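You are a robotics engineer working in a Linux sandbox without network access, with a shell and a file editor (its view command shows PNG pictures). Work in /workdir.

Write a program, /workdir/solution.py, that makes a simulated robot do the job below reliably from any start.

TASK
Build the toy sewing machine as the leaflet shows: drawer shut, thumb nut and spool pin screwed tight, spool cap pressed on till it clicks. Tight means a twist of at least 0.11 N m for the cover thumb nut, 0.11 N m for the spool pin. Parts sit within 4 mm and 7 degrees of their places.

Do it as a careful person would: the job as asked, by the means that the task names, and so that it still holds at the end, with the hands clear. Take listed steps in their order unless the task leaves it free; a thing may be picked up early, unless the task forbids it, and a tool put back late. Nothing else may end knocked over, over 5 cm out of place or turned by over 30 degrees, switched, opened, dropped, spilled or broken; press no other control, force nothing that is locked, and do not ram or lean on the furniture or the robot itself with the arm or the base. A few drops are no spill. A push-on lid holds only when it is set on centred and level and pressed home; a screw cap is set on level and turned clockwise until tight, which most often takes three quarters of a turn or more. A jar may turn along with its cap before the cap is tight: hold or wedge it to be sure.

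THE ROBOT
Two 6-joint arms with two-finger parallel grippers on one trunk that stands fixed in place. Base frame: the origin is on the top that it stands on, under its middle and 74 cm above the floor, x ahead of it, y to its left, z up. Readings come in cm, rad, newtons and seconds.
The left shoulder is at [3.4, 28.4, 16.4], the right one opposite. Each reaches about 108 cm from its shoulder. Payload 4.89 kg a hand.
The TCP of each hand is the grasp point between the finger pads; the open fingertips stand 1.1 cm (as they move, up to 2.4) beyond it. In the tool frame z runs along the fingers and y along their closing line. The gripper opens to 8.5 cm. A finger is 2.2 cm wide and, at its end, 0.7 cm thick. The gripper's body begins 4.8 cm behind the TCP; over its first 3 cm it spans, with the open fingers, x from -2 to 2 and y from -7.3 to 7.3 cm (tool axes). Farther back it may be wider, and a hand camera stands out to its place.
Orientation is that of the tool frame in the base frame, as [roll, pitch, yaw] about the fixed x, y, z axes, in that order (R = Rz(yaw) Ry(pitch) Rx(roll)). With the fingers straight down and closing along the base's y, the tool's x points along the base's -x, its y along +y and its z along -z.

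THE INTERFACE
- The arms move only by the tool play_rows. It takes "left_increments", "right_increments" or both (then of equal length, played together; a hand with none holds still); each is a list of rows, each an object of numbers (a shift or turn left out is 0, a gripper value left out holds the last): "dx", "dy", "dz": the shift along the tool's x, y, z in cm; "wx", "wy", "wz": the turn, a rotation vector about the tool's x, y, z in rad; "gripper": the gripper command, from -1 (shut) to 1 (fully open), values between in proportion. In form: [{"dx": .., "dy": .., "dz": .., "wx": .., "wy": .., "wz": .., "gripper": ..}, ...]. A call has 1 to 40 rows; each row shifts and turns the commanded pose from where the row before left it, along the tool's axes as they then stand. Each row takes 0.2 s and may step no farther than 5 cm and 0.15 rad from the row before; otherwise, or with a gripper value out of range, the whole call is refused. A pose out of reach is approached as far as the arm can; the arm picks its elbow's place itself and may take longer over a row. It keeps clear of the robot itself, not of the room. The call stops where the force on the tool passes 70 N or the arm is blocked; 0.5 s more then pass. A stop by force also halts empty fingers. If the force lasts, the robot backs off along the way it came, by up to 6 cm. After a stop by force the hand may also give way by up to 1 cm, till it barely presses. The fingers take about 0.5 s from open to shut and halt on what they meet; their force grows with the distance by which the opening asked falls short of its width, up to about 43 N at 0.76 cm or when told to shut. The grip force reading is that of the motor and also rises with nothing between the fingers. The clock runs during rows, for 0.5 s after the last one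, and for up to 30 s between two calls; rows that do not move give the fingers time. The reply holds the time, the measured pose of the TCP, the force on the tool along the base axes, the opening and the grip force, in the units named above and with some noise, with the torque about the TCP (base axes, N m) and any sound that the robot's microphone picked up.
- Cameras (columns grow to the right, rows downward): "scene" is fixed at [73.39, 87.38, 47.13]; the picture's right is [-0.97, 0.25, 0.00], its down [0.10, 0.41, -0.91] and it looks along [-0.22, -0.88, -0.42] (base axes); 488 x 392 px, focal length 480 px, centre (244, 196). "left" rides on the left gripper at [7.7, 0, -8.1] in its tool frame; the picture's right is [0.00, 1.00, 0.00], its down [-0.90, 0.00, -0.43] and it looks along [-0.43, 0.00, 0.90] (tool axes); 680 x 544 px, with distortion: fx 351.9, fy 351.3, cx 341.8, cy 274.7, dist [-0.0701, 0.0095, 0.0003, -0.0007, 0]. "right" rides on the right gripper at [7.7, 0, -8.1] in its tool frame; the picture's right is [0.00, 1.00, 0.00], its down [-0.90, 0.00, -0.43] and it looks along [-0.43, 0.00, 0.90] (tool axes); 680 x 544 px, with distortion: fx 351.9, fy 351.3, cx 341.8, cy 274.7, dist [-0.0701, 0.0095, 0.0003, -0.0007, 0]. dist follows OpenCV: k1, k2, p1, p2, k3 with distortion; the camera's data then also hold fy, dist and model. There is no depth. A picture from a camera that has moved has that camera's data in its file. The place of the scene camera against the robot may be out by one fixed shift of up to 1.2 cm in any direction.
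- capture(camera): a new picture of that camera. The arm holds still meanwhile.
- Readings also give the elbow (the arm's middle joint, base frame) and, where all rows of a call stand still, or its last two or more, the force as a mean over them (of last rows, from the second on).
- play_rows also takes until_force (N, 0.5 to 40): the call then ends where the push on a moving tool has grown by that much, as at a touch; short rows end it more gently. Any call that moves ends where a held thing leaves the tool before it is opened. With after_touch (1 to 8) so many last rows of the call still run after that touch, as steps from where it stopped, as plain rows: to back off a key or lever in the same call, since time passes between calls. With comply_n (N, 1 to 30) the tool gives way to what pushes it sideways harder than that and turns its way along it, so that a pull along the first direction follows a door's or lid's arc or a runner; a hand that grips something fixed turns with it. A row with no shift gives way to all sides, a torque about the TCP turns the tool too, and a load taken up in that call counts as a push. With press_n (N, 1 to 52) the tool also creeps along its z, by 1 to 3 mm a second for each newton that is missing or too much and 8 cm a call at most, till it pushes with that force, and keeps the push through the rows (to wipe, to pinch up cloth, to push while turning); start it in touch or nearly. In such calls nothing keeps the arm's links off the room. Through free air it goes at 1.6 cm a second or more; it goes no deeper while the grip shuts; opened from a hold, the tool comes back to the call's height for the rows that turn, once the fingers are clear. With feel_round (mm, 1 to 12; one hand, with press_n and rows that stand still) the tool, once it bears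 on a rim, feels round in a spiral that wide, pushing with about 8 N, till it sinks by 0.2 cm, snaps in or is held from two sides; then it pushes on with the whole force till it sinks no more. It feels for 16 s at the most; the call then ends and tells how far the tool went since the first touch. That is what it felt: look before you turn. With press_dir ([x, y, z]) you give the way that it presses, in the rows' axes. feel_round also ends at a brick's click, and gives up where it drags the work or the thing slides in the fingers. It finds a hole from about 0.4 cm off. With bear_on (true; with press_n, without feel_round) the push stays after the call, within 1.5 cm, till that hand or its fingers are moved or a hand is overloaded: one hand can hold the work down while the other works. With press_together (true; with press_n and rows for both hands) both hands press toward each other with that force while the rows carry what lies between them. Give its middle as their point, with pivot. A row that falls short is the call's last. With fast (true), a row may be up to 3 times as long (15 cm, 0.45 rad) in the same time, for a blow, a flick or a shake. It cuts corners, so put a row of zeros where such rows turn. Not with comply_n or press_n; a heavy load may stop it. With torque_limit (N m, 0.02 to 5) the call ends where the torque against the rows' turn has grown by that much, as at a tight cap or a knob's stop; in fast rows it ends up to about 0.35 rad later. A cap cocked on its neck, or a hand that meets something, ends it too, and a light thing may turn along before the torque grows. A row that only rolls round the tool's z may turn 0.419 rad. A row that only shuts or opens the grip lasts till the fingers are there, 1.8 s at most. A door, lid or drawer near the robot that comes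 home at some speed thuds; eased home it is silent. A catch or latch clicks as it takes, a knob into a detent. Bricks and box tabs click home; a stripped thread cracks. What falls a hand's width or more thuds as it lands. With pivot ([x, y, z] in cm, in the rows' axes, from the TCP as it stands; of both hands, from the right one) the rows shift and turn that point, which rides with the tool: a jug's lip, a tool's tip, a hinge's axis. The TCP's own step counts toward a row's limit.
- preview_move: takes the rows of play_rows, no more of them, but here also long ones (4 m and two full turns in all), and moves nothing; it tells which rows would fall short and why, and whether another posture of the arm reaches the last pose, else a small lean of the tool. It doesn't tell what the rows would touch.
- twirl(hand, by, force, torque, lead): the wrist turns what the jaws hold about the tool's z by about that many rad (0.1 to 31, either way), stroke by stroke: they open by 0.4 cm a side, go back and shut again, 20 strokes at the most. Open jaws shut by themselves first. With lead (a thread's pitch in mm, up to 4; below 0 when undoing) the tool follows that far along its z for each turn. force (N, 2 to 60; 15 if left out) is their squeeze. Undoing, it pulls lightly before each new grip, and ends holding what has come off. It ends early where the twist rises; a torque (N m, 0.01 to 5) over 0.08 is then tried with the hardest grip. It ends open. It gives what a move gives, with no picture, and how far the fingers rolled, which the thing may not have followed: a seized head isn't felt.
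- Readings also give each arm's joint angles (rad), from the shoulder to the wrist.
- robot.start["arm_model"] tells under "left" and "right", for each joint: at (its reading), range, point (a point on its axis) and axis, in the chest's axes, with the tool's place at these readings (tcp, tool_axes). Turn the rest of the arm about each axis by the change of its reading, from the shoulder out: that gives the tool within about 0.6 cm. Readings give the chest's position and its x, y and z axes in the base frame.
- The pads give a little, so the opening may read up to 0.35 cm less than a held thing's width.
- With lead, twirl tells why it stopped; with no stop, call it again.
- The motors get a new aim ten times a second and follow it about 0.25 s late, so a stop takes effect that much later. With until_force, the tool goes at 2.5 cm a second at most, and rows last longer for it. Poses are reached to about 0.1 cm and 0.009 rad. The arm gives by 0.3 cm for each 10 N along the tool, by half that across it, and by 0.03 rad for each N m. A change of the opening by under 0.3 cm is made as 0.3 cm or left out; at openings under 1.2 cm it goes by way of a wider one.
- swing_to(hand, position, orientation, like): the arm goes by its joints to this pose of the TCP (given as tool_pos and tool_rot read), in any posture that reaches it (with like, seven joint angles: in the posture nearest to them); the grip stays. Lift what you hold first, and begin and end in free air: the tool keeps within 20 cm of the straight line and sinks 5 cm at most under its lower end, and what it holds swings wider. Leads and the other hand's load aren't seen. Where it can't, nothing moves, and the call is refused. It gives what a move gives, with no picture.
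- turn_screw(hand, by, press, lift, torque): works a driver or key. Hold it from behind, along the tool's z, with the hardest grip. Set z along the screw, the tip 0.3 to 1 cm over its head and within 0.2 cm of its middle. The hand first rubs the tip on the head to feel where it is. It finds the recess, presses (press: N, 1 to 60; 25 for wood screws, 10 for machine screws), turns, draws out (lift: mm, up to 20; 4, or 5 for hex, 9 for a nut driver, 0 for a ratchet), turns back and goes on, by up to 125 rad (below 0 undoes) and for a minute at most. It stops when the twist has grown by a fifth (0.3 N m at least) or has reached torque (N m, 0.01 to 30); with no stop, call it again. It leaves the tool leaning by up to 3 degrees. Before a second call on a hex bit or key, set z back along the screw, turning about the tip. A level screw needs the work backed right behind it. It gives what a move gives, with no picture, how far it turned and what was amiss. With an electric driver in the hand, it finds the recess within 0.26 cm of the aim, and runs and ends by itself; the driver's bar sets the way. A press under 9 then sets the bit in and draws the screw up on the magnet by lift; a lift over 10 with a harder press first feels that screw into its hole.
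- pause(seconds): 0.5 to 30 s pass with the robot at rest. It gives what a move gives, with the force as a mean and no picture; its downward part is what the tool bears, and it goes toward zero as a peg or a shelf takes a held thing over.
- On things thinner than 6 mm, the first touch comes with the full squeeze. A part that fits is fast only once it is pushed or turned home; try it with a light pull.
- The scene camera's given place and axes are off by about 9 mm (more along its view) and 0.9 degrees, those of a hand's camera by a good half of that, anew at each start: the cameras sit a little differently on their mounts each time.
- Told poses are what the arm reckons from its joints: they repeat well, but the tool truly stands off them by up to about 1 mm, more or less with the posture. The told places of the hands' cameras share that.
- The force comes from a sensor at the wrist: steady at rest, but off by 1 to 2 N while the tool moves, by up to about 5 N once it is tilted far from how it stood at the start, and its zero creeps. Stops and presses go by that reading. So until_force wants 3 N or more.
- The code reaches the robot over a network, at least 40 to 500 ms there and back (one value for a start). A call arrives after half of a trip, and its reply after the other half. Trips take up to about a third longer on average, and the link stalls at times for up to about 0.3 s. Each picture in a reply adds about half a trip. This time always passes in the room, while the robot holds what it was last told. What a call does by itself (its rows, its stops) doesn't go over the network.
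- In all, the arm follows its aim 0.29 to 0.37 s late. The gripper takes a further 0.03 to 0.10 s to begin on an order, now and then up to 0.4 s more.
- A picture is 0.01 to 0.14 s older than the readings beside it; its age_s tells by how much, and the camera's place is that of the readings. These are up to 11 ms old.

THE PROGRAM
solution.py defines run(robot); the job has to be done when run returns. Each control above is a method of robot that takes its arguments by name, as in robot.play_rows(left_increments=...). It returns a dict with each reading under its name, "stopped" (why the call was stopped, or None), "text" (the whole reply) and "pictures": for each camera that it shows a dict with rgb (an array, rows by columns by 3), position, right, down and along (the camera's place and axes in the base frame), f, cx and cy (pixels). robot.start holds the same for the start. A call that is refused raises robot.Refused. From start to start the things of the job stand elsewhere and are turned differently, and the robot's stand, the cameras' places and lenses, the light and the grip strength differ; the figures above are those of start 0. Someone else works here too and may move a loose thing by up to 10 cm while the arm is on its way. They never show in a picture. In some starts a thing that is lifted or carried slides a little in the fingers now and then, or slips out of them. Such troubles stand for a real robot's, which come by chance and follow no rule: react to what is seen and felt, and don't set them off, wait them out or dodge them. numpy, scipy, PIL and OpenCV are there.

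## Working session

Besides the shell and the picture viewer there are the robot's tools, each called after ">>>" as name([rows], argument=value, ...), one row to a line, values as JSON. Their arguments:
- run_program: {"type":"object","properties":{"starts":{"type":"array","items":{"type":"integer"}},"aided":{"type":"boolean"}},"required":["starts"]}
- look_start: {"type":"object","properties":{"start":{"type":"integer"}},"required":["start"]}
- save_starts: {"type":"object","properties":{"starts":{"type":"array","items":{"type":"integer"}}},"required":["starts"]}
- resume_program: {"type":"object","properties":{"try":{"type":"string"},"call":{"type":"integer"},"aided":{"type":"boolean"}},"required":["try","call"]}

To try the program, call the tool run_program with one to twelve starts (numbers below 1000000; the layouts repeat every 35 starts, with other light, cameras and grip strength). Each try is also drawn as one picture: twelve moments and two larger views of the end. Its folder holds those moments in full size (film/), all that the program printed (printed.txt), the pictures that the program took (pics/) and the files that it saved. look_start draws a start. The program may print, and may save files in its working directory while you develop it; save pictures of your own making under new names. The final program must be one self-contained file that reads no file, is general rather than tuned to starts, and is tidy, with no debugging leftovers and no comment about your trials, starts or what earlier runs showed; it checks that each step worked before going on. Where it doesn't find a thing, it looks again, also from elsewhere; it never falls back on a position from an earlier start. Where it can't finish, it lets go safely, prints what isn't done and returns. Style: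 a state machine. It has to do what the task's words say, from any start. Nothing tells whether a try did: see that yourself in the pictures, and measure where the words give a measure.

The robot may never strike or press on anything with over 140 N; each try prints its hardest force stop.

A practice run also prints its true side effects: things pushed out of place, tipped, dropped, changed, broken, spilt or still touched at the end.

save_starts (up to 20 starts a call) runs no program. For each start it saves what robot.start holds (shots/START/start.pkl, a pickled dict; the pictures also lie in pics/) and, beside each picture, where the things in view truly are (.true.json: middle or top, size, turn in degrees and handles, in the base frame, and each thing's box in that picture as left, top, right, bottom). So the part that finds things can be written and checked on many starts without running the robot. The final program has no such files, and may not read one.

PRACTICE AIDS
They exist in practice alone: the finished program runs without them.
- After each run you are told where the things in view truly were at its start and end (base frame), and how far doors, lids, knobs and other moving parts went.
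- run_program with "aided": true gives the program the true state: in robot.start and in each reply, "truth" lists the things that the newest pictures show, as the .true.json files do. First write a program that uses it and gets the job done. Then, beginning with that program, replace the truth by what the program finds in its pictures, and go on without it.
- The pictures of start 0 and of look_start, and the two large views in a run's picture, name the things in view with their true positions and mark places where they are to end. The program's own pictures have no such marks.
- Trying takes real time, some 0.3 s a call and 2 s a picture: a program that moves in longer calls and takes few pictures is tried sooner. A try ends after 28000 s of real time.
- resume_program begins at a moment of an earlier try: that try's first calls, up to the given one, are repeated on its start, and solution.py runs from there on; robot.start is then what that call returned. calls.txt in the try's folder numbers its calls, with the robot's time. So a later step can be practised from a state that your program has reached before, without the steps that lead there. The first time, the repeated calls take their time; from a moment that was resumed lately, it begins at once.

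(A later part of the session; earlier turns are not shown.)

```bash
cd /workdir && cat dev/src/70_grips.py; cat dev/t_plan.py; cat dev/ed.py dev/nt.sh dev/shim.py
```

```text
# ---------------------------------------------------------------------- grips

STANDOFF, HOVER, LET_GO = 3.0, 1.2, 0.8


@dataclass(eq=False)
class Grip:
    tool: np.ndarray      # the tool's pose in the part's frame
    width: float
    cost: float
    axial: bool           # whether the tool's z runs down the part's own


@functools.lru_cache(None)
def grips(part):
    """The ways in which a hand can hold a part; the firmer, the less they cost."""
    found = []
    for pinch in part.pinches:
        patch = grid(*[spread(a, b, 0.1) for a, b in zip(pinch.lo, pinch.hi)])
        tip, fingers = finger_tip(pinch.width), hand_probes(hand_shape(pinch.width + LET_GO), True)
        ahead = -EZ if pinch.axis[2] == 0 else -EY
        sides = (1,) if part.round and pinch.axis[2] == 0 else (1, -1)
        for (rank, aim), side, angle in itertools.product(
                enumerate(pinch.aims or [patch.mean(0)]), sides, np.arange(24) * np.pi / 12):
            axes = np.array([np.cross(side * pinch.axis, ahead), side * pinch.axis, ahead]).T @ rot(angle * EY)
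            for aside, deep in itertools.product((0, -0.45, 0.45), (-0.1, 0.15, 0.38, 0.6, 0.85, 1.3)):
                tool = pose(aim, axes) @ pose((aside, 0, deep - tip))
                touch = put(inv(tool), patch)[:, [0, 2]] - [0, tip]
                touch = touch[(np.abs(touch - [0, -1.85]) < [1.05, 1.8]).all(1)]
                if len(touch) < 5 or (part.shape.distance(put(tool, fingers[:, :3])) - fingers[:, 3]).min() < 0.12:
                    continue
                across, along = np.abs(touch.mean(0))
                cost = 0.2 / norm(touch.std(0)) + 0.2 / along + 0.4 * across + max(along - 1.3, 0)
                found.append(Grip(tool, pinch.width, cost + 0.25 * rank + pinch.cost, angle == aside == 0))
    return found


def backed(tools, by):
    return tools @ pose(-by * EZ)


@dataclass
class Plan:
    hand: str
    grip: Grip
    opening: float
    start: np.ndarray     # the part's pose where it is taken
    end: np.ndarray       # and where it is let go
    path: np.ndarray      # from there to where it hovers before
    final: bool           # whether it goes to its seat
    cost: float


class Planner:
    """Chooses the hand and the grip that take a part to its seat, or else to a better place for a new grip."""

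    FIRM = ('mat', 'base', 'holders')

    def __init__(self, room, part, seated, failed):
        self.room, self.part, self.failed = room, part, failed
        self.body, self.others = room.bodies[part.name], room.without(part.name)
        self.way = room.bodies['base'].pose[:3, :3] @ part.way
        self.short = part.short if part.finish == 'shut' else 0
        self.firm = [room.bodies[name] for name in (*self.FIRM, *seated)]
        self.loose = [body for body in self.others if body not in self.firm]

    def plan(self, seat):
        choice = grips(self.part)
        for hand, (_, held) in self.room.loads.items():
            axial = abs(held[2, 2]) > 0.99 and norm(held[:2, 3]) < 0.5
            choice = [Grip(inv(held), round(self.room.rig.gap(hand), 1), 0, axial)]
        usable = [g for g in choice if g.axial or self.part.finish != 'screw']
        direct = self.search(usable, self.part.variants(shifted(seat, self.short * self.way)), True)
        if direct and direct.cost < 4.5:
            return direct
        for rests in self.rests(seat):
            aside = self.search(choice, rests, False)
            if aside and not (direct and direct.cost < aside.cost + 2):
                return aside
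            if direct:
                break
        return direct

    def rests(self, seat):
        """Sets of poses on free spots of the mat: first the right way up, then a quarter turn from it."""
        shape, mat = self.part.shape, self.room.bodies['mat']
        spots = put(mat.pose, grid(spread(-11, 11, 1), spread(-34, 34, 1), [1.5]))
        free = np.min([body.distance(spots, 9) for body in self.others if body is not mat], 0)
        worth, places = free - 0.06 * norm(spots - self.body.centre) - 0.15 * np.abs(spots[:, 0] - 52), []
        for _ in range(3):
            places.append(spots[np.argmax(worth)])
            worth[norm(spots - places[-1]) < 7] = -np.inf
        squat = shape.size[2] < 1.2 * shape.size[0] and self.part.round and seat[2, 2] > 0.9
        for tilts in ([0 * EX] + [0.35 * EX, -0.35 * EX] * bool(squat), np.array([EX, -EX, EY, -EY]) * np.pi / 2):
            axes = (SPINS[::2, None, :3, :3] @ rot(tilts) @ self.part.seat[:3, :3]).reshape(-1, 3, 3)
            poses = pose(np.array(places)[:, None], axes).reshape(-1, 4, 4) @ pose(-shape.centre)
            poses[:, 2, 3] += MAT.hi[2] - put(poses, shape.skin)[..., 2].min(1)
            points = put(poses, shape.skin[::4])
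            room = self.room.clearance(points, 0, [body for body in self.others if body is not mat])
            yield poses[(room > 0.8) & (ground(mat, points) > 0).all(1)]

    def arm_costs(self, tools, slack=0.0):
        """For each hand, the cost of its arm's posture at tool poses."""
        costs = []
        for hand in HANDS:
            room, joints = self.room.arm_room(hand, tools, self.others, self.room.yielded(other(hand)))
            strain = (np.abs(joints - [0, 0.2, 1.7, 1.57, 1.57, 0]) / [1.9, 1.5, 1.5, 1.9, 1.5, 4.4]) ** 4
            costs.append(np.where(room > 0.3 - slack, strain.sum(1) + 0.3 * (Room.AMPLE - room) ** 2, np.inf))
        return np.array(costs)

    def hand_costs(self, tools, width, rough=False):
        """The cost of the hand's leaning and of its coming near other things as it opens or shuts."""
        firm = np.minimum(*[self.room.hand_room(tools, width + by, self.firm, 0, rough) for by in (0, LET_GO)])
        lean = np.arccos(np.clip(-tools[:, 2, 2], -1, 1))
        costs = np.where(firm > 0.11, 0.012 / np.maximum(firm, 0.1) ** 2, np.inf)
        some = np.isfinite(costs)
        if some.any():
            loose = self.room.hand_room(tools[some], width + LET_GO, self.loose, -9, rough)
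            costs[some] += np.where(loose > 0.05, 0.25 / np.maximum(loose, 0.05) - 0.125, np.inf)
        return costs + lean ** 2 + 0.3 * lean ** 4 + 2 * tools[:, 2, 1] ** 2

    def rough_costs(self, choice, frames):
        """For each hand, grip and pose of the part, about the least that holding it there may cost."""
        tools = frames @ np.array([grip.tool for grip in choice])[:, None]
        costs = np.full((2, *tools.shape[:2]), np.inf)
        some = tools[..., 2, 2] < 0.03
        if some.any():
            _, first, alike = np.unique(np.round(tools[some][:, :3, :2].reshape(-1, 6) * 30), True, True, axis=0)
            costs[:, some] = self.arm_costs(tools[some][first], 0.3)[:, alike.ravel()]
        widths = np.array([grip.width for grip in choice])[:, None]
        for width in np.unique(widths):
            some = np.isfinite(costs).any(0) & (widths == width)
            if some.any():
                costs[:, some] += self.hand_costs(tools[some], width, rough=True)
        return costs

    def true_costs(self, grip, frames, rough, path):
        """For each hand, the least cost of holding the part at one of these poses, and that pose."""
        frames = frames[np.unique([i for row in rough for i in np.argsort(row)[:24] if np.isfinite(row[i])])]
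        tools = frames @ grip.tool
        costs = self.hand_costs(tools, grip.width) + 0.3 * (norm(unit(path)[:2]) - tools[:, :2, 0] @ unit(path)[:2])
        costs += 5 * (1 - np.abs(frames[:, 2, :3]).max(1))
        for plan in self.failed:
            costs += 0.6 * (np.trace(inv(plan.start @ plan.grip.tool) @ tools, axis1=1, axis2=2) > 3.7)
        along = np.vstack([tools, backed(tools, STANDOFF / 2), backed(tools, STANDOFF), shifted(tools, path)])
        clear = self.room.hand_room(along[len(tools):], grip.width + LET_GO, self.others).reshape(3, -1).min(0)
        costs = np.where(clear > 0.1, costs, np.inf) + self.arm_costs(along).reshape(2, 4, -1).max(1)
        return costs.min(1), frames[costs.argmin(1)]

    def search(self, choice, ends, final):
        starts = self.part.variants(self.body.pose)
        path = self.way * (self.part.depth - self.short + HOVER) if final else EZ * HOVER
        if not (choice and len(ends)):
            return None
        held = np.where([hand in self.room.loads for hand in HANDS], 0, np.inf)
        taking = held[:, None, None] if self.room.loads else self.rough_costs(choice, starts)
        possible = np.isfinite(taking).any((0, 2))
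        if not possible.any():
            return None
        choice, taking = list(itertools.compress(choice, possible)), taking[:, possible]
        leaving, holding = self.rough_costs(choice, ends), np.array([g.cost * (1 + 0.4 * final) for g in choice])
        bounds, best = holding + (taking.min(2) + leaving.min(2)).min(0), None
        for count, i in enumerate(np.argsort(bounds)[:150]):
            if not bounds[i] + 0.02 * count < (best.cost if best else np.inf):
                break
            take, start = ((held, [self.body.pose] * 2) if self.room.loads
                           else self.true_costs(choice[i], starts, taking[:, i], EZ * STANDOFF))
            leave, end = self.true_costs(choice[i], ends, leaving[:, i], path)
            for hand, cost, *poses in zip(HANDS, holding[i] + take + leave, start, end):
                if cost < (best.cost if best else np.inf):
                    best = Plan(hand, choice[i], 0, *poses, path, final, cost)
        if best:
            best.opening = self.widest(best)
        return best

    def widest(self, plan):
        """The widest opening of some that leaves the hand room on its way in."""
        tools = backed(plan.start @ plan.grip.tool, np.linspace(0, STANDOFF, 4)[:, None])
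        gaps = np.minimum(plan.grip.width + np.array([2.0, 1.4, LET_GO]), OPEN)
        rooms = np.array([[self.room.hand_room(tools, gap, bodies, table).min()
                           for bodies, table in ((self.firm, 0), (self.loose, -9))] for gap in gaps])
        return gaps[np.argmax((rooms >= np.minimum(rooms[-1] - 0.02, 0.5)).all(1))]


def touches(room, hands, points, push, stroke, names, besides=(), costs=0.0):
    """Poses from which shut fingertips can push on one of the points, the best first, as (hand, pose).

    All along the stroke the hand has to clear all but the named bodies, and the other hand at each of besides.
    """
    bodies = room.without(*names)
    leans = grid(*[[0, -0.2, 0.2, -0.45, 0.45]] * 2, [0])
    axes = (room.bodies['base'].pose[:3, :3] @ rot(leans)[:, None] @ SPINS[::6, :3, :3] @ DOWN).reshape(-1, 3, 3)
    tips = put(pose(axes=axes), grid([-1.1, 1.1], [-0.75, 0.75], finger_tip(0) - np.array([0, 1.0])))
    middle = tips.mean(1)
    front = middle + push * ((tips - middle[:, None]) @ push).max(1)[:, None]
    tools = pose(points[:, None] - front, axes).reshape(-1, 4, 4)
    along = np.vstack([shifted(tools, by * push) for by in (-HOVER, stroke)])
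    free = room.hand_room(along, 0, bodies).reshape(2, -1).min(0)
    probes = hand_probes(hand_shape(0), False)
    probes = probes[probes[:, 2] < finger_tip(0) - 3.6]
    free = np.minimum(free, room.clearance(put(tools, probes[:, :3]), probes[:, 3], [room.bodies[n] for n in names]))
    worth = 2 * np.minimum(free, 0.9) - np.arccos(np.minimum(-tools[:, 2, 2], 1)) - 9 * (free < 0.12)
    worth -= np.repeat(costs * np.ones(len(points)), len(axes))
    found = []
    for hand in hands:
        rooms, joints = zip(*[room.arm_room(hand, along, bodies, beside) for beside in besides or [room.yielded(other(hand))]])
        rooms = np.reshape(rooms, (-1, len(tools))).min(0)
        total = worth + 0.4 * rooms - 9 * (rooms < 0.3) - 0.1 * np.abs(joints[0][:len(tools), 5])
        found += [(total[i], hand, along[i]) for i in np.argsort(-total)[:4] if total[i] > -3]
    return [choice[1:] for choice in sorted(found, key=lambda choice: -choice[0])]


import sys;sys.path.insert(0,'dev')
from dims import *
from fake import Fake
def scene(i):
    run=SURVEYS[i];P,c=pickle.load(open(run+'/found.pkl','rb'))
    F=Fake(run);room=Room(Rig(F));T=truths(F.L)
    shapes = dict(SHAPES, mat=MAT, base=BASE, holders=HOLDERS, leaflet=LEAFLET)
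    room.bodies.update({n:Body(shapes[n],p) for n,p in P.items() if n!='clutter'})
    c=[p for p in c if min(room.bodies[n].distance(np.array([[*p,1.]]),9)[0] for n in PARTS)>6]
    room.bodies['clutter']=Body(Shape(*[peg(x, y, 3, 0, 8, 'yellow') for x, y in c], step=3),pose())
    for n in PARTS:
        b=room.bodies[n]
        if n in('cap','thimble','pincushion','bobbin','nut') and T[n]['tilt']<3: b.pose=centred(b.shape,T[n]['centre'])
    return room
def one(i):
    room=scene(i);done=[];out=f'{i}:';t=time.time()
    for n,p in PARTS.items():
        seat=room.bodies['base'].pose@p.seat
        for k in range(3):
            if len(sys.argv)>2 and n not in sys.argv[2:]: break
            t0=time.time();pl=Planner(room,p,done,[]).plan(seat)
            if not pl: out+=f' | NONE {n}';break
            a,b=pl.start@pl.grip.tool,pl.end@pl.grip.tool
            if ',' not in sys.argv[1] or pl.cost>4 or (not pl.final and n!='pin') or len(sys.argv)>2: out+=f" | {n} {pl.hand[0]} {'' if pl.final else 'REST '}c{pl.cost:.1f} g{pl.grip.cost:.1f} w{pl.grip.width}+{pl.opening-pl.grip.width:.1f} {np.degrees(np.arccos(min(1,-a[2,2]))):.0f}/{np.degrees(np.arccos(min(1,-b[2,2]))):.0f} {time.time()-t0:.0f}s"
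            room.bodies[n].pose=pl.end if pl.final else settled(p.shape,pl.end,[room.bodies['mat']])
            if pl.final: break
        room.bodies[n].pose=seat;done.append(n)
    return out+f' [{time.time()-t:.0f}s]'
if __name__=='__main__':
    t=time.time();print({n:len(grips(p)) for n,p in PARTS.items()},time.time()-t)
    for r in pmap(one,eval('['+sys.argv[1]+']')): print(r,flush=True)
import glob
def sub(n,a,b):
    f=glob.glob(f'/workdir/dev/src/{n}_*')[0] if isinstance(n,int) else n
    s=open(f).read(); assert s.count(a)==1,(f,a,s.count(a)); open(f,'w').write(s.replace(a,b))
def between(n,a,b,new):
    """replace from the start of a up to (not including) b"""
    f=glob.glob(f'/workdir/dev/src/{n}_*')[0] if isinstance(n,int) else n
    s=open(f).read(); assert s.count(a)==1,(f,a,s.count(a)); i=s.index(a); j=s.index(b,i+1) if b else len(s)
    open(f,'w').write(s[:i]+new+s[j:])
#!/bin/bash
# nt.sh run [from-pattern] [to-pattern]: notes without state lines
f=/workdir/runs/$1/notes.txt
awk -v p="${2:-.}" -v q="${3:-NEVER}" '$0 ~ p {on=1} on && $0 ~ q {exit} on' $f | grep -v -e '== .* \(pick\|lift\|carry\|align\|choose_grip\|next_part\|release\|check\|insert\)$' | uniq -f2 | sed 's/np.float64//g; s/array//g; s/  */ /g; s/ [0-9]*s\]/]/; s/the force on the tool changed.*as the tool got/TOUCH/; s/ sd .*//; s/.press_dir.: \[[^]]*\], //; s/; the commanded pose is now the measured one//; s/stopped in row \([0-9]*\) (.* hand):/r\1/; s/play_rows //; s/the [a-z]* tool went since the first touch/went/' | sed -E 's/([0-9]\.[0-9][0-9])[0-9]/\1/g; s/\b0\././g' | cut -c1-300


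# ---- development shim
import pickle as _pickle, time as _time, traceback as _tb
_run = run
def _strip(r):
    r = dict(r)
    r['pictures'] = {c: {k: v for k, v in p.items() if k != 'rgb'} for c, p in (r.get('pictures') or {}).items()}
    return r
class _Logger:
    def __init__(s, robot):
        s._r = robot; s.start = robot.start; s.Refused = robot.Refused; s.log = [('start', {}, _strip(robot.start))]
    def __getattr__(s, name):
        def f(**k):
            try:
                r = getattr(s._r, name)(**k)
            except s.Refused as e:
                s.log.append((name, k, {'refused': str(e)})); raise
            s.log.append((name, k, _strip(r)))
            odd = [l for l in r.get('text', '').split('\n') if l.strip() and not l.startswith(('time', 'left_', 'right_', 'chest', 'truth')) and 'joints allow' not in l]
            if name != 'capture' and (odd or r.get('stopped')):
                h = k.get('hand') or ('left' if 'left_increments' in k else 'right')
                dbg('  >>', name, {a: b for a, b in k.items() if 'incre' not in a}, ' / '.join(odd)[:500] or r.get('stopped'), 'F', r[h + '_wrist_force'], 'gap', r[h + '_finger_gap'])
            return r
        return f
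def run(robot):
    global _LOG
    _LOG = _Logger(robot)
    try:
        _run(_LOG)
    except Exception as e:
        print('dev stop' if str(e) == 'dev stop' else _tb.format_exc()[-900:])
    finally:
        _pickle.dump(_LOG.log, open('log.pkl', 'wb'))
        if _NOTES: open('notes.txt', 'w').write('\n'.join(_NOTES))
        if _KEPT: _pickle.dump(_KEPT, open('kept.pkl', 'wb'))
        print('calls', len(_LOG.log), 'cpu', round(_time.process_time()))
_NOTES = []; _KEPT = []
np.set_printoptions(precision=3, suppress=True, linewidth=200)
def dbg(*a):
    _NOTES.append(f'[{len(_LOG.log) - 1} {_time.process_time():.0f}s] ' + ' '.join(f'{x:.3f}' if isinstance(x, (float, np.floating)) else str(x) for x in a))
def dbg_keep(tag, data):
    _KEPT.append((len(_LOG.log) - 1, tag, _pickle.loads(_pickle.dumps(data))))

def dbg_state(job, state):
    dbg('==', job.part.name if job.part else '', state.__name__)
    pl = job.plan
    dbg_keep('state', dict(state=state.__name__, part=job.part.name if job.part else None, poses={n: b.pose for n, b in job.bodies.items()},
        clutter=[p.at for p in job.bodies['clutter'].shape.pieces] if 'clutter' in job.bodies else None, loads=job.room.loads, mounts=job.rig.mounts, greys=job.rig.greys, seated=job.seated, fastened=job.fastened,
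        plan=pl and {**vars(pl), 'grip': vars(pl.grip)}))
    if job.tries >= globals().get('_MAXTRIES', 99) or (job.part and job.part.name == globals().get('_STOP')): raise RuntimeError('dev stop')
def _restore(job, K):
    shapes = dict(SHAPES, mat=MAT, base=BASE, holders=HOLDERS, leaflet=LEAFLET)
    if K['clutter']: shapes['clutter'] = Shape(*[peg(x, y, 3, 0, 8, 'yellow') for x, y in K['clutter']], step=3)
    job.bodies.update({n: Body(shapes[n], p) for n, p in K['poses'].items()})
    job.room.loads.update(K['loads']); job.seated[:] = K['seated']; job.fastened |= K.get('fastened', set()); job.part = PARTS.get(K['part'])
    for h in HANDS: job.rig.mounts[h][:] = K['mounts'][h]; job.rig.greys[h][:] = K['greys'][h]
    if K['plan']: job.plan = Plan(**{'path': EZ, **K['plan'], 'grip': Grip(**K['plan']['grip'])})
```

```bash
cd /workdir && cat dev/src/30_vision.py dev/src/50_find.py
```

```text
# ------------------------------------------------------------ fitting by edges

# How far a fit may shift a thing along the room's axes and turn it about them.
FREE = (1, 1, 1, 0.4, 0.4, 0.4)
LEVEL = (1, 1, 0.01, 1e-4, 1e-4, 0.1)
LOOSE = (0.2, 0.2, 0.1, 0.03, 0.03, 0.03)
GUIDED = (0.05, 0.05, 0.05, 0.005, 0.005, 0.005)


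class View:
    """A hand camera's picture, with the hands that may be in the way."""

    def __init__(self, picture, mount, grey, screens):
        self.rgb, self.mount, self.grey, self.screens = picture['rgb'], mount, grey, screens
        axes = Rotation.from_matrix(np.array([picture[k] for k in ('right', 'down', 'along')]).T).as_matrix()
        self.told = pose(picture['position'], axes)
        self.trim = np.zeros(6)
        self.focal = np.array([picture['f'], picture.get('fy', picture['f'])])
        self.middle = np.array([picture['cx'], picture['cy']])
        self.lens = picture.get('dist', np.zeros(5))
        smooth = cv2.GaussianBlur(self.rgb.astype(np.float32), (0, 0), 0.7)
        gx, gy = (cv2.Sobel(smooth, -1, a, 1 - a, scale=1 / 8) for a in (1, 0))
        tensor = np.dstack([dot(gx, gx), dot(gx, gy), dot(gy, gy)])
        self.tensor = tensor / np.float32(1.5 + 4 * np.median(tensor[..., 0] + tensor[..., 2]))
        self.colours = None

    @property
    def pose(self):
        """The told pose, set right for the camera's mount and for this posture."""
        return nudged(self.told @ pose(self.mount[:3], rot(self.mount[3:])), self.trim)

    def project(self, points):
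        """Pixels of points, and which of them lie in the picture."""
        camera = self.pose
        local = (points - camera[:3, 3]) @ camera[:3, :3]
        depth = np.maximum(local[..., 2], 1e-3)
        x, y = local[..., 0] / depth, local[..., 1] / depth
        k1, k2, p1, p2, k3 = self.lens
        rr = np.minimum(x * x + y * y, 2.5)
        gain = 1 + rr * (k1 + rr * (k2 + rr * k3)) + 2 * (p1 * y + p2 * x)
        pixels = np.stack([x * gain + p2 * rr, y * gain + p1 * rr], -1) * self.focal + self.middle
        height, width = self.rgb.shape[:2]
        u, v = pixels[..., 0], pixels[..., 1]
        return pixels, (depth > 2) & (rr < 2.5) & (u > 3) & (v > 3) & (u < width - 4) & (v < height - 4)

    def sees(self, points, others=()):
        """Which points are in the picture and not behind a hand or one of the others."""
        seen = self.project(points)[1]
        eye = self.pose[:3, 3]
        if not seen.any():
            return seen
        centre = points[seen].mean(0)
        reach, way = norm(points[seen] - centre).max(), unit(eye - centre)
        for body, grown in [(b, -0.06) for b in others] + [(b, 0.04) for b in self.screens]:
            rel = body.centre - centre
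            if norm(rel - way * max(rel @ way, 0)) < reach + body.shape.reach:
                seen[seen] = ~body.hides(points[seen], eye, grown)
        return seen


def sample(image, pixels):
    """Values of an image of up to four channels between its pixels."""
    flat = pixels.reshape(-1, 2).astype(np.float32)
    padded = np.pad(flat, ((0, -len(flat) % 256 + 256), (0, 0))).reshape(-1, 256, 2)
    values = cv2.remap(image, padded, None, cv2.INTER_LINEAR, borderMode=cv2.BORDER_REPLICATE)
    return values.reshape(-1, *image.shape[2:])[:len(flat)].reshape(*pixels.shape[:-1], *image.shape[2:])


@dataclass
class Matches:
    """Model edge points and the picture's nearest edges."""
    guess: np.ndarray     # which pose the point belongs to
    sample: np.ndarray    # which of the model's samples it is
    point: np.ndarray
    slope: np.ndarray     # pixels across the edge for each cm that the point moves
    offset: np.ndarray    # pixels to the edge found
    clear: np.ndarray     # how distinct that edge is, 0 to 1
    profile: np.ndarray   # the same for each pixel of the line searched

    def support(self, blur=0.9):
        return self.clear * np.exp(-0.5 * (self.offset / blur) ** 2)

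    def rows(self, origin):
        return np.hstack([self.slope, np.cross(self.point - origin, self.slope)])


def match_edges(view, shape, poses, radius, others=(), most=None):
    camera = view.pose
    eyes = np.einsum('hji,hj->hi', poses[:, :3, :3], camera[:3, 3] - poses[:, :3, 3])
    guess, which, point, tangent = shape.outline(eyes, most)
    point = np.einsum('nij,nj->ni', poses[guess, :3, :3], point) + poses[guess, :3, 3]
    tangent = np.einsum('nij,nj->ni', poses[guess, :3, :3], tangent)
    across = np.cross(tangent, unit(point - camera[:3, 3]))
    keep = (norm(across) > 0.25) & view.sees(point, others)
    guess, which, point, tangent, across = (a[keep] for a in (guess, which, point, tangent, unit(across)))
    pixel, ahead, aside = view.project(np.array([point, point + 0.01 * tangent, point + 0.01 * across]))[0]
    along = unit(ahead - pixel)
    normal = along[:, ::-1] * [1, -1]
    steps = np.arange(-radius - 1, radius + 2)
    tensor = sample(view.tensor, pixel[:, None] + normal[:, None] * steps[:, None])
    nx, ny = normal.T.astype(np.float32)[..., None]
    power = tensor[..., 0] * nx * nx + 2 * tensor[..., 1] * nx * ny + tensor[..., 2] * ny * ny
    power = np.maximum(power, 1e-6)
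    clear = (power / (1 + power + 6 * (tensor[..., 0] + tensor[..., 2] - power)))[:, 1:-1]
    clear *= (power[:, 1:-1] >= power[:, :-2]) & (power[:, 1:-1] > power[:, 2:])
    best = np.argmax(clear * power[:, 1:-1] ** 0.1 * np.exp(-(steps[1:-1] / radius) ** 2), 1)
    n = np.arange(len(best))
    a, b, c = (np.log(power[n, best + i]) for i in range(3))
    offset = steps[best + 1] + np.clip(0.5 * (c - a) / np.maximum(2 * b - a - c, 1e-6), -0.5, 0.5)
    slope = across * dot(aside - pixel, normal)[:, None] / 0.01
    return Matches(guess, which, point, slope, offset, clear[n, best], clear)


def weights(matches, radius):
    return matches.clear ** 2 / (1 + (matches.offset / (0.35 * radius)) ** 2)


def hunt(shape, poses, views, others=(), reach=0.5):
    """Move guesses that may be out by some reach to where most of their edges meet one."""
    dice, out = np.random.default_rng(0), poses @ pose(shape.centre)
    nearest = min(norm(view.pose[:3, 3] - out[0, :3, 3]) for view in views)
    radius = int(np.clip(2.4 * reach * views[0].focal[0] / nearest, 6, 30))
    found = [match_edges(view, shape, poses, radius, others, 400 // len(views)) for view in views]
    guess, profile = (np.concatenate([getattr(f, key) for f in found]) for key in ('guess', 'profile'))
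    rows = np.vstack([f.rows(out[f.guess, :3, 3]) for f in found]).astype(np.float32)
    give = reach * np.repeat([1, 1 / max(shape.reach, 2.5)], 3)
    best = np.zeros((len(poses), 8, 6))
    for size in (1, 0.6, 0.35, 0.2, 0.1):
        bell = 0.5 * (np.arange(-8, 9)[None] / (0.8 + 0.15 * size * radius)) ** 2
        soft = np.exp(ndimage.grey_dilation(np.log(np.pad(profile, ((0, 1), (3, 3))) + 1e-3), structure=-bell))
        for g in range(len(poses)):
            own = np.nonzero(guess == g)[0]
            tried = np.vstack([best[g], np.repeat(best[g], 30, 0) + dice.normal(0, size, (240, 6)) * give])
            at = np.clip(np.float32(tried) @ rows[own].T + (radius + 3.5), 0, 2 * radius + 6).astype(int)
            best[g] = tried[np.argsort(-soft[own, at].sum(1), kind='stable')[:8]]
    return nudged(out, best[:, 0]) @ pose(-shape.centre)


def refine(shape, poses, views, others=(), radii=(6, 4, 3, 2, 2), give=FREE):
    """Fit several guesses at a shape's pose, each by itself.

    Gives the poses, the share of their edges that the pictures bear out, and
    how many edge points were in view.
    """
    poses = poses @ pose(shape.centre)
    back, count = pose(-shape.centre), len(poses)
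    for radius in radii:
        normal = np.tile(np.diag(np.array(give) ** -2.0) * radius ** 2, (count, 1, 1))
        pull = np.zeros((count, 6))
        for view in views:
            found = match_edges(view, shape, poses @ back, radius, others, 80 if count > 6 else None)
            rows = found.rows(poses[found.guess, :3, 3])
            share = (found.guess == np.arange(count)[:, None]) * weights(found, radius)
            normal += (share @ (rows[:, :, None] * rows[:, None]).reshape(-1, 36)).reshape(-1, 6, 6)
            pull += share @ (rows * found.offset[:, None])
        poses = nudged(poses, np.linalg.solve(normal, pull[..., None])[..., 0])
    return (poses @ back, *edge_support(shape, poses @ back, views, others))


def edge_support(shape, poses, views, others=(), blur=0.9):
    """For each pose, the share of its edges that is borne out, and how many points were in view.

    The direction with the least support weighs most, so that a long straight
    line does not pass for a thing.
    """
    borne, seen = np.zeros((2, len(poses), 3, 3))
    for view in views:
        found = match_edges(view, shape, poses, int(2 * blur + 1), others)
        across = unit(found.slope)
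        square = (across[:, :, None] * across[:, None]).reshape(-1, 9)
        own = found.guess == np.arange(len(poses))[:, None]
        borne += ((own * found.support(blur)) @ square).reshape(-1, 3, 3)
        seen += (own @ square).reshape(-1, 3, 3)
    count = np.trace(seen, axis1=1, axis2=2)
    mean = np.trace(borne, axis1=1, axis2=2) / (count + 5)
    floor = (1 + 0.01 * count)[:, None, None] * np.eye(3)
    least = np.linalg.eigvals(np.linalg.solve(seen + floor, borne + floor * mean[:, None, None])).real.min(1)
    return np.sqrt(mean * np.abs(least)), count


def adjust(groups, views, others=(), radii=(4, 3, 2, 2), mounts=()):
    """Fit bodies and cameras to each other.

    A group is (bodies that move as one, how far they may: shift and turn along
    the first one's axes).  Each view may give a little, as the arm's true posture
    does, and the given camera mounts are set right as well.
    """
    give = [g for _, g in groups] + [[0.04] * 3 + [0.0008] * 3] * len(views)
    give += [[0.4] * 3 + [0.01] * 3] * len(mounts)
    stiffness = np.diag(np.ravel(give) ** -2.0)
    for g, (bodies, _) in enumerate(groups):
        axes, own = np.kron(np.eye(2), bodies[0].pose[:3, :3]), slice(6 * g, 6 * g + 6)
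        stiffness[own, own] = axes @ stiffness[own, own] @ axes.T
    state = [np.zeros(6) for _ in groups] + [v.trim for v in views] + list(mounts)
    everything = [b for bodies, _ in groups for b in bodies] + list(others)
    for radius in radii:
        normal, pull = stiffness.copy(), -stiffness @ np.ravel(state)
        for (g, (bodies, _)), (v, view) in itertools.product(enumerate(groups), enumerate(views)):
            camera = view.pose
            for body in bodies:
                found = match_edges(view, body.shape, body.pose[None], radius,
                                    [b for b in everything if b is not body])
                by_camera = -found.rows(camera[:3, 3])
                blocks = {g: found.rows(bodies[0].centre), len(groups) + v: by_camera}
                for m, mount in enumerate(mounts, len(groups) + len(views)):
                    if mount is view.mount:
                        blocks[m] = (by_camera.reshape(-1, 3) @ camera[:3, :3]).reshape(-1, 6)
                rows = np.hstack(list(blocks.values()))
                slots = np.concatenate([6 * b + np.arange(6) for b in blocks])
                weighted = rows.T * weights(found, radius) / (0.6 * radius) ** 2
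                normal[np.ix_(slots, slots)] += weighted @ rows
                pull[slots] += weighted @ found.offset
        steps = np.linalg.solve(normal, pull).reshape(-1, 6)
        for value, step in zip(state, steps):
            value += step
        for (bodies, _), step in zip(groups, steps):
            pivot = pose(bodies[0].centre)
            for body in bodies:
                body.pose = nudged(pivot, step) @ inv(pivot) @ body.pose
    return np.sqrt(np.diag(np.linalg.inv(normal))).reshape(-1, 6)[:len(groups)]


# ------------------------------------------------------------ finding things

def yellowness(views, points):
    """How yellow points look on average; wood is yellow, the mat and paper are not."""
    total, count = np.zeros((2, len(points)))
    for view in views:
        seen = view.sees(points)
        _, green, blue = np.log(sample(view.rgb, view.project(points[seen])[0]) + 12.0).T
        total[seen] += np.clip(green - blue, -0.05, 0.3)
        count[seen] += 1
    return (total + 0.02) / (count + 0.1)


def find_oblong(image, corner, step, size, yaws, rim=3.0):
    """The level pose of the oblong that stands out most from its rim in a plan of the table."""
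    half = int((np.hypot(*size) / 2 + 1.5 * rim) / step)
    cells = grid(*[np.arange(-half, half + 1) * step] * 2, [0])
    best = -np.inf, None
    for yaw in yaws:
        out = (np.abs(cells @ rot(EZ * yaw))[:, :2] - np.array(size) / 2).max(1).reshape(2 * half + 1, -1)
        kernel = np.clip(-out / step, -1, 1) * (out < rim) * (out > -2 * rim)
        kernel = np.where(kernel > 0, kernel / kernel[kernel > 0].sum(), kernel / -kernel[kernel < 0].sum())
        score = cv2.filter2D(image, -1, kernel, borderType=cv2.BORDER_REPLICATE)
        if score.max() > best[0]:
            cell = np.unravel_index(score.argmax(), score.shape)
            best = score.max(), pose(corner + step * np.r_[cell, 0], rot(EZ * yaw))
    return best[1]


def find_mat_and_base(views, mounts):
    """Find the mat and the base on it, and set the cameras' mounts right by them."""
    xs, ys = spread(15, 85, 0.5), spread(-65, 65, 0.5)
    plan = [yellowness(views, grid(xs, ys, [z])).reshape(len(xs), -1) for z in (1, 3.2)]
    mat = Body(MAT, find_oblong(-plan[0], [xs[0], ys[0], 0], 0.5, (29, 76), spread(-0.6, 0.6, 0.015)))
    on_mat = mat.distance(grid(xs, ys, [1]), 3).reshape(len(xs), -1) < 0.5
    place = find_oblong(np.where(on_mat, plan[1], np.median(plan[1][on_mat])), [xs[0], ys[0], 1], 0.5,
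                        (12.5, 22.5), spread(-1.56, 1.56, 0.04))
    base = Body(Shape(Box((-6, 6), (-11, 11), (0, 3.2), 'wood'), step=0.7), place)
    adjust([([mat], LEVEL), ([base], LEVEL)], views, radii=(20, 16, 13, 10, 8, 6), mounts=mounts)
    either = base.pose @ pose(axes=rot([0 * EZ, np.pi * EZ]))
    base = Body(BASE, either[np.argmax(edge_support(BASE, either, views, blur=2)[0])])
    adjust([([mat], LEVEL), ([base], LEVEL)], views, radii=(6, 4, 3, 2, 2), mounts=mounts)
    return mat, base


def find_leaflet(views, mat):
    """Find the leaflet by its lower edge, which stands on the table behind the mat."""
    xs, ys = spread(-45, -15, 0.5), spread(-50, 50, 0.5)
    plan = yellowness(views, put(mat.pose, grid(xs, ys, [0.5]))).reshape(len(xs), -1)
    plan[-2:] = np.percentile(plan, 80)
    white = np.percentile(plan, 80) - np.pad(plan, ((0, 10), (0, 0)), 'edge')
    guesses = grid(spread(-35, -14.5, 0.5), spread(-25, 25, 0.5), spread(-0.36, 0.36, 0.03))
    probes = np.vstack([grid([-1], spread(-20, 20, 2), [1]), grid([1], spread(-20, 20, 2), [-1]),
                        grid([-1, -2, -3], [-20, 20], [1]), grid([-1, -2, -3], [-23, 23], [-1])])
    x, y, yaw = guesses.T[..., None]
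    x, y = (x + probes[:, 0] * np.cos(yaw) - probes[:, 1] * np.sin(yaw),
            y + probes[:, 0] * np.sin(yaw) + probes[:, 1] * np.cos(yaw))
    score = ndimage.map_coordinates(white, [2 * (x - xs[0]), 2 * (y - ys[0])], order=1) @ probes[:, 2]
    best = guesses[np.argsort(-score)[:40:5]]
    poses = mat.pose @ pose(best * [1, 1, 0], rot(best * EZ)) @ LEAFLET_LEAN
    poses, support, _ = refine(LEAFLET, poses, views, radii=(14, 10, 7, 5, 3, 2), give=LEVEL)
    return Body(LEAFLET, poses[np.argmax(support)]), support.max()


def best_views(views, place, count):
    """A few views that show a place from near and from different sides."""
    showing, chosen = [v for v in views if v.sees(place[None])[0]], []
    sights = np.reshape([v.pose[:3, 3] - place for v in showing], (-1, 3))
    cost = np.log(norm(sights))
    for _ in range(min(count, len(showing))):
        best = np.argmin(cost)
        chosen.append(showing[best])
        cost += 0.4 * np.exp(12 * (unit(sights) @ unit(sights[best]) - 1))
        cost[best] = np.inf
    return chosen


def hovering(shape, poses, others):
    """How far poses stand off the table and the other bodies; below 0 they are sunk into one."""
    points = put(poses, shape.skin[::3])
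    gaps = np.min([points[..., 2]] + [body.distance(points, 1) for body in others if body.shape is MAT], 0).min(1)
    for body in others:
        gaps = np.minimum(gaps, np.maximum(body.distance(points, 1).min(1), 0))
    return gaps


def settled(shape, frame, others):
    """A pose set square to the level and down on what is beneath it."""
    up = SQUARE_TURNS[:, 2] @ frame[:3, :3].T
    middle = pose(put(frame, shape.centre[None])[0])
    frame = middle @ pose(axes=swing(up[np.argmax(up[:, 2])], EZ)) @ inv(middle) @ frame
    return shifted(frame, -EZ * hovering(shape, frame[None], others))


def best_fit(part, poses, views, others, reach=0.5, rounds=2):
    """The best pose at rest that guesses and their lookalikes lead to, and its score from 0 to 1."""
    kept = poses[:0]
    for _ in range(rounds):
        poses = np.vstack([kept, hunt(part.shape, poses, views, others, reach)])
        poses, edges, seen = refine(part.shape, poses, views, others, (4, 3, 2))
        resting = 0.55 + 0.45 * np.exp(-0.5 * (hovering(part.shape, poses, others) / 0.27) ** 2)
        score = edges * resting * paint_support(part.shape, poses, views, others)
        order = np.argsort(-(score - 0.45 * score.max()) * seen)
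        best = part.distinct(poses[order], 2)
        poses = np.vstack([best[0] @ part.lookalikes, best[1:]])
        kept = np.array([*best, *[settled(part.shape, frame, others) for frame in poses]])
        if score.max() < 0.1:
            break
    return best[0], score[order[0]]


def find_rings(part, views, mat, lo, hi, count):
    """Upright poses at which the views show circles like a round part's top."""
    step, found = 0.1, []
    xs, ys = (np.arange(a, b, 2 * step) for a, b in zip(lo[:2], hi[:2]))
    cells = grid(*[np.arange(-20, 21) * step] * 2).reshape(41, 41, 2) @ [1j, 1]
    rims = {r for r, z, _ in part.shape.pieces[0].profile if r > 0 and z > part.shape.hi[2] - 0.01}
    kernel = sum(np.exp(-0.5 * ((abs(cells) - r) / step) ** 2) / r for r in rims) * np.exp(2j * np.angle(cells))
    for floor in (0, MAT.hi[2]):
        plan, total = grid(xs, ys, [floor + part.shape.hi[2]]), 0
        for view in views:
            pixels, inside = view.project(plan)
            pixels = cv2.pyrUp(np.float32(np.where(inside[:, None], pixels, -1e5)).reshape(len(xs), -1, 2))
            image = cv2.remap(view.rgb, pixels, None, cv2.INTER_LINEAR)
            gx, gy = (cv2.Sobel(image, cv2.CV_32F, a, 1 - a, scale=1 / 8) for a in (1, 0))
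            xx, xy, yy = dot(gx, gx), dot(gx, gy), dot(gy, gy)
            total += np.array([(xx - yy) / (xx + yy + 40), 2 * xy / (xx + yy + 40), pixels[..., 0] > 0])
        score = sum(cv2.filter2D(t / (total[2] + 1), -1, k) for t, k in zip(total, (kernel.real, kernel.imag)))
        score = score[::2, ::2] * (ground(mat, plan) == floor).reshape(len(xs), -1)
        for i, j in zip(*np.nonzero((score == ndimage.maximum_filter(score, 15)) & (score > 0))):
            found.append((-score[i, j], xs[i], ys[j], floor))
    return pose(np.reshape(sorted(found), (-1, 4))[:count, 1:])


def overlap(one, another):
    """Whether two bodies take up much of the same room."""
    if norm(one.centre - another.centre) > one.shape.reach + another.shape.reach:
        return False
    return any((a.distance(b.skin[::3], 1) < 0.1).mean() > 0.42 for a, b in ((one, another), (another, one)))


class Search:
    """Looks for parts in a set of views, keeping every sighting until the best ones fit together."""

    SURE, LEAST = 0.3, 0.18

    def __init__(self, views, names, bodies):
        self.views, self.names, self.mat = views, names, bodies['mat']
        self.known = [body for name, body in bodies.items() if name not in names]
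        self.sightings, self.tried = [], {name: [] for name in names}

    def best(self, least):
        """For as many parts as may be, a sighting that clashes with no better one."""
        chosen = {}
        for score, name, body in sorted(self.sightings, key=lambda s: -s[0] * s[2].shape.reach ** 0.3):
            if score > least and name not in chosen and not any(overlap(body, b) for b in chosen.values()):
                chosen[name] = body
        return chosen

    def consider(self, name, poses, rivals=True, **options):
        part = PARTS[name]
        views = best_views(self.views, put(poses[0], part.heart[None])[0], 6)
        if not views:
            return
        fitted, score = best_fit(part, poses, views, self.known, **options)
        body = Body(part.shape, fitted)
        if score < 0.13 or any((b.distance(body.skin[::3], 1) < -0.3).mean() > 0.3 for b in self.known):
            return
        self.sightings.append((score, name, body))
        if rivals:
            self.consider_rivals(body)

    def consider_rivals(self, body):
        """Try the other parts of about that size in a body's place."""
        for name in self.names:
            part = PARTS[name]
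            if part.shape is not body.shape and np.abs(part.shape.size - body.shape.size).max() < 1.1:
                turned = pose(body.centre, body.pose[:3, :3] @ SQUARE_TURNS) @ pose(-part.shape.centre)
                self.consider(name, part.distinct(turned, 6), rivals=False)

    def scan(self, lo, hi, counts):
        """Try the blobs between two corners, more of them in each round, for the parts still in doubt."""
        for view in self.views:
            view.colours = view.colours or Colours(view, self.mat)
        for count in counts:
            sure = self.best(self.SURE)
            wanted = [PARTS[name] for name in self.names if name not in sure]
            if not wanted:
                break
            known = [body for body in self.known if body is not self.mat] + list(sure.values())
            volume = Volume(self.views, known, sorted({part.paint for part in wanted}), lo, hi)
            for part in wanted:
                if part.paint == 'any' and not self.tried[part.name]:
                    for upright in find_rings(part, self.views, self.mat, lo, hi, 3):
                        self.consider(part.name, upright[None], reach=0.3)
                for place in volume.peaks(part.paint, part.girth, volume.seen, count):
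                    if part.name in self.best(self.SURE) or any(norm(place - p) < 0.5 for p in self.tried[part.name]):
                        continue
                    self.tried[part.name].append(place)
                    self.consider(part.name, volume.guesses(part, place, self.mat))
        return self.best(self.LEAST)


def find_clutter(views, mat, known):
    """Posts that stand for whatever wide thing, such as a cloth, lies on the table beside the mat."""
    for view in views:
        view.colours = Colours(view, mat)
    spots = put(mat.pose, grid(spread(-34, 20, 1), spread(-70, 70, 1), [3]))
    total, count = np.zeros((2, len(spots)))
    for view in views:
        seen = view.sees(spots, known)
        plain = np.max([view.colours.like[paint] for paint in ('mat', 'wood', 'pink', 'brown', 'cream')], 0)
        total[seen] += sample(np.float32(plain < 0.3), view.project(spots[seen])[0] / 2)
        count[seen] += 1
    odd = ((total > 0.5 * count + 0.6) & (mat.distance(spots, 9) > 3)).reshape(55, -1)
    wide = ndimage.binary_opening(ndimage.binary_closing(odd), np.ones((7, 7)))
    posts = [peg(x, y, 3, 0, 8, 'yellow') for x, y, _ in spots.reshape(55, -1, 3)[::4, ::4][wide[::4, ::4]]]
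    return Body(Shape(*posts, step=3), pose()) if posts else None
```

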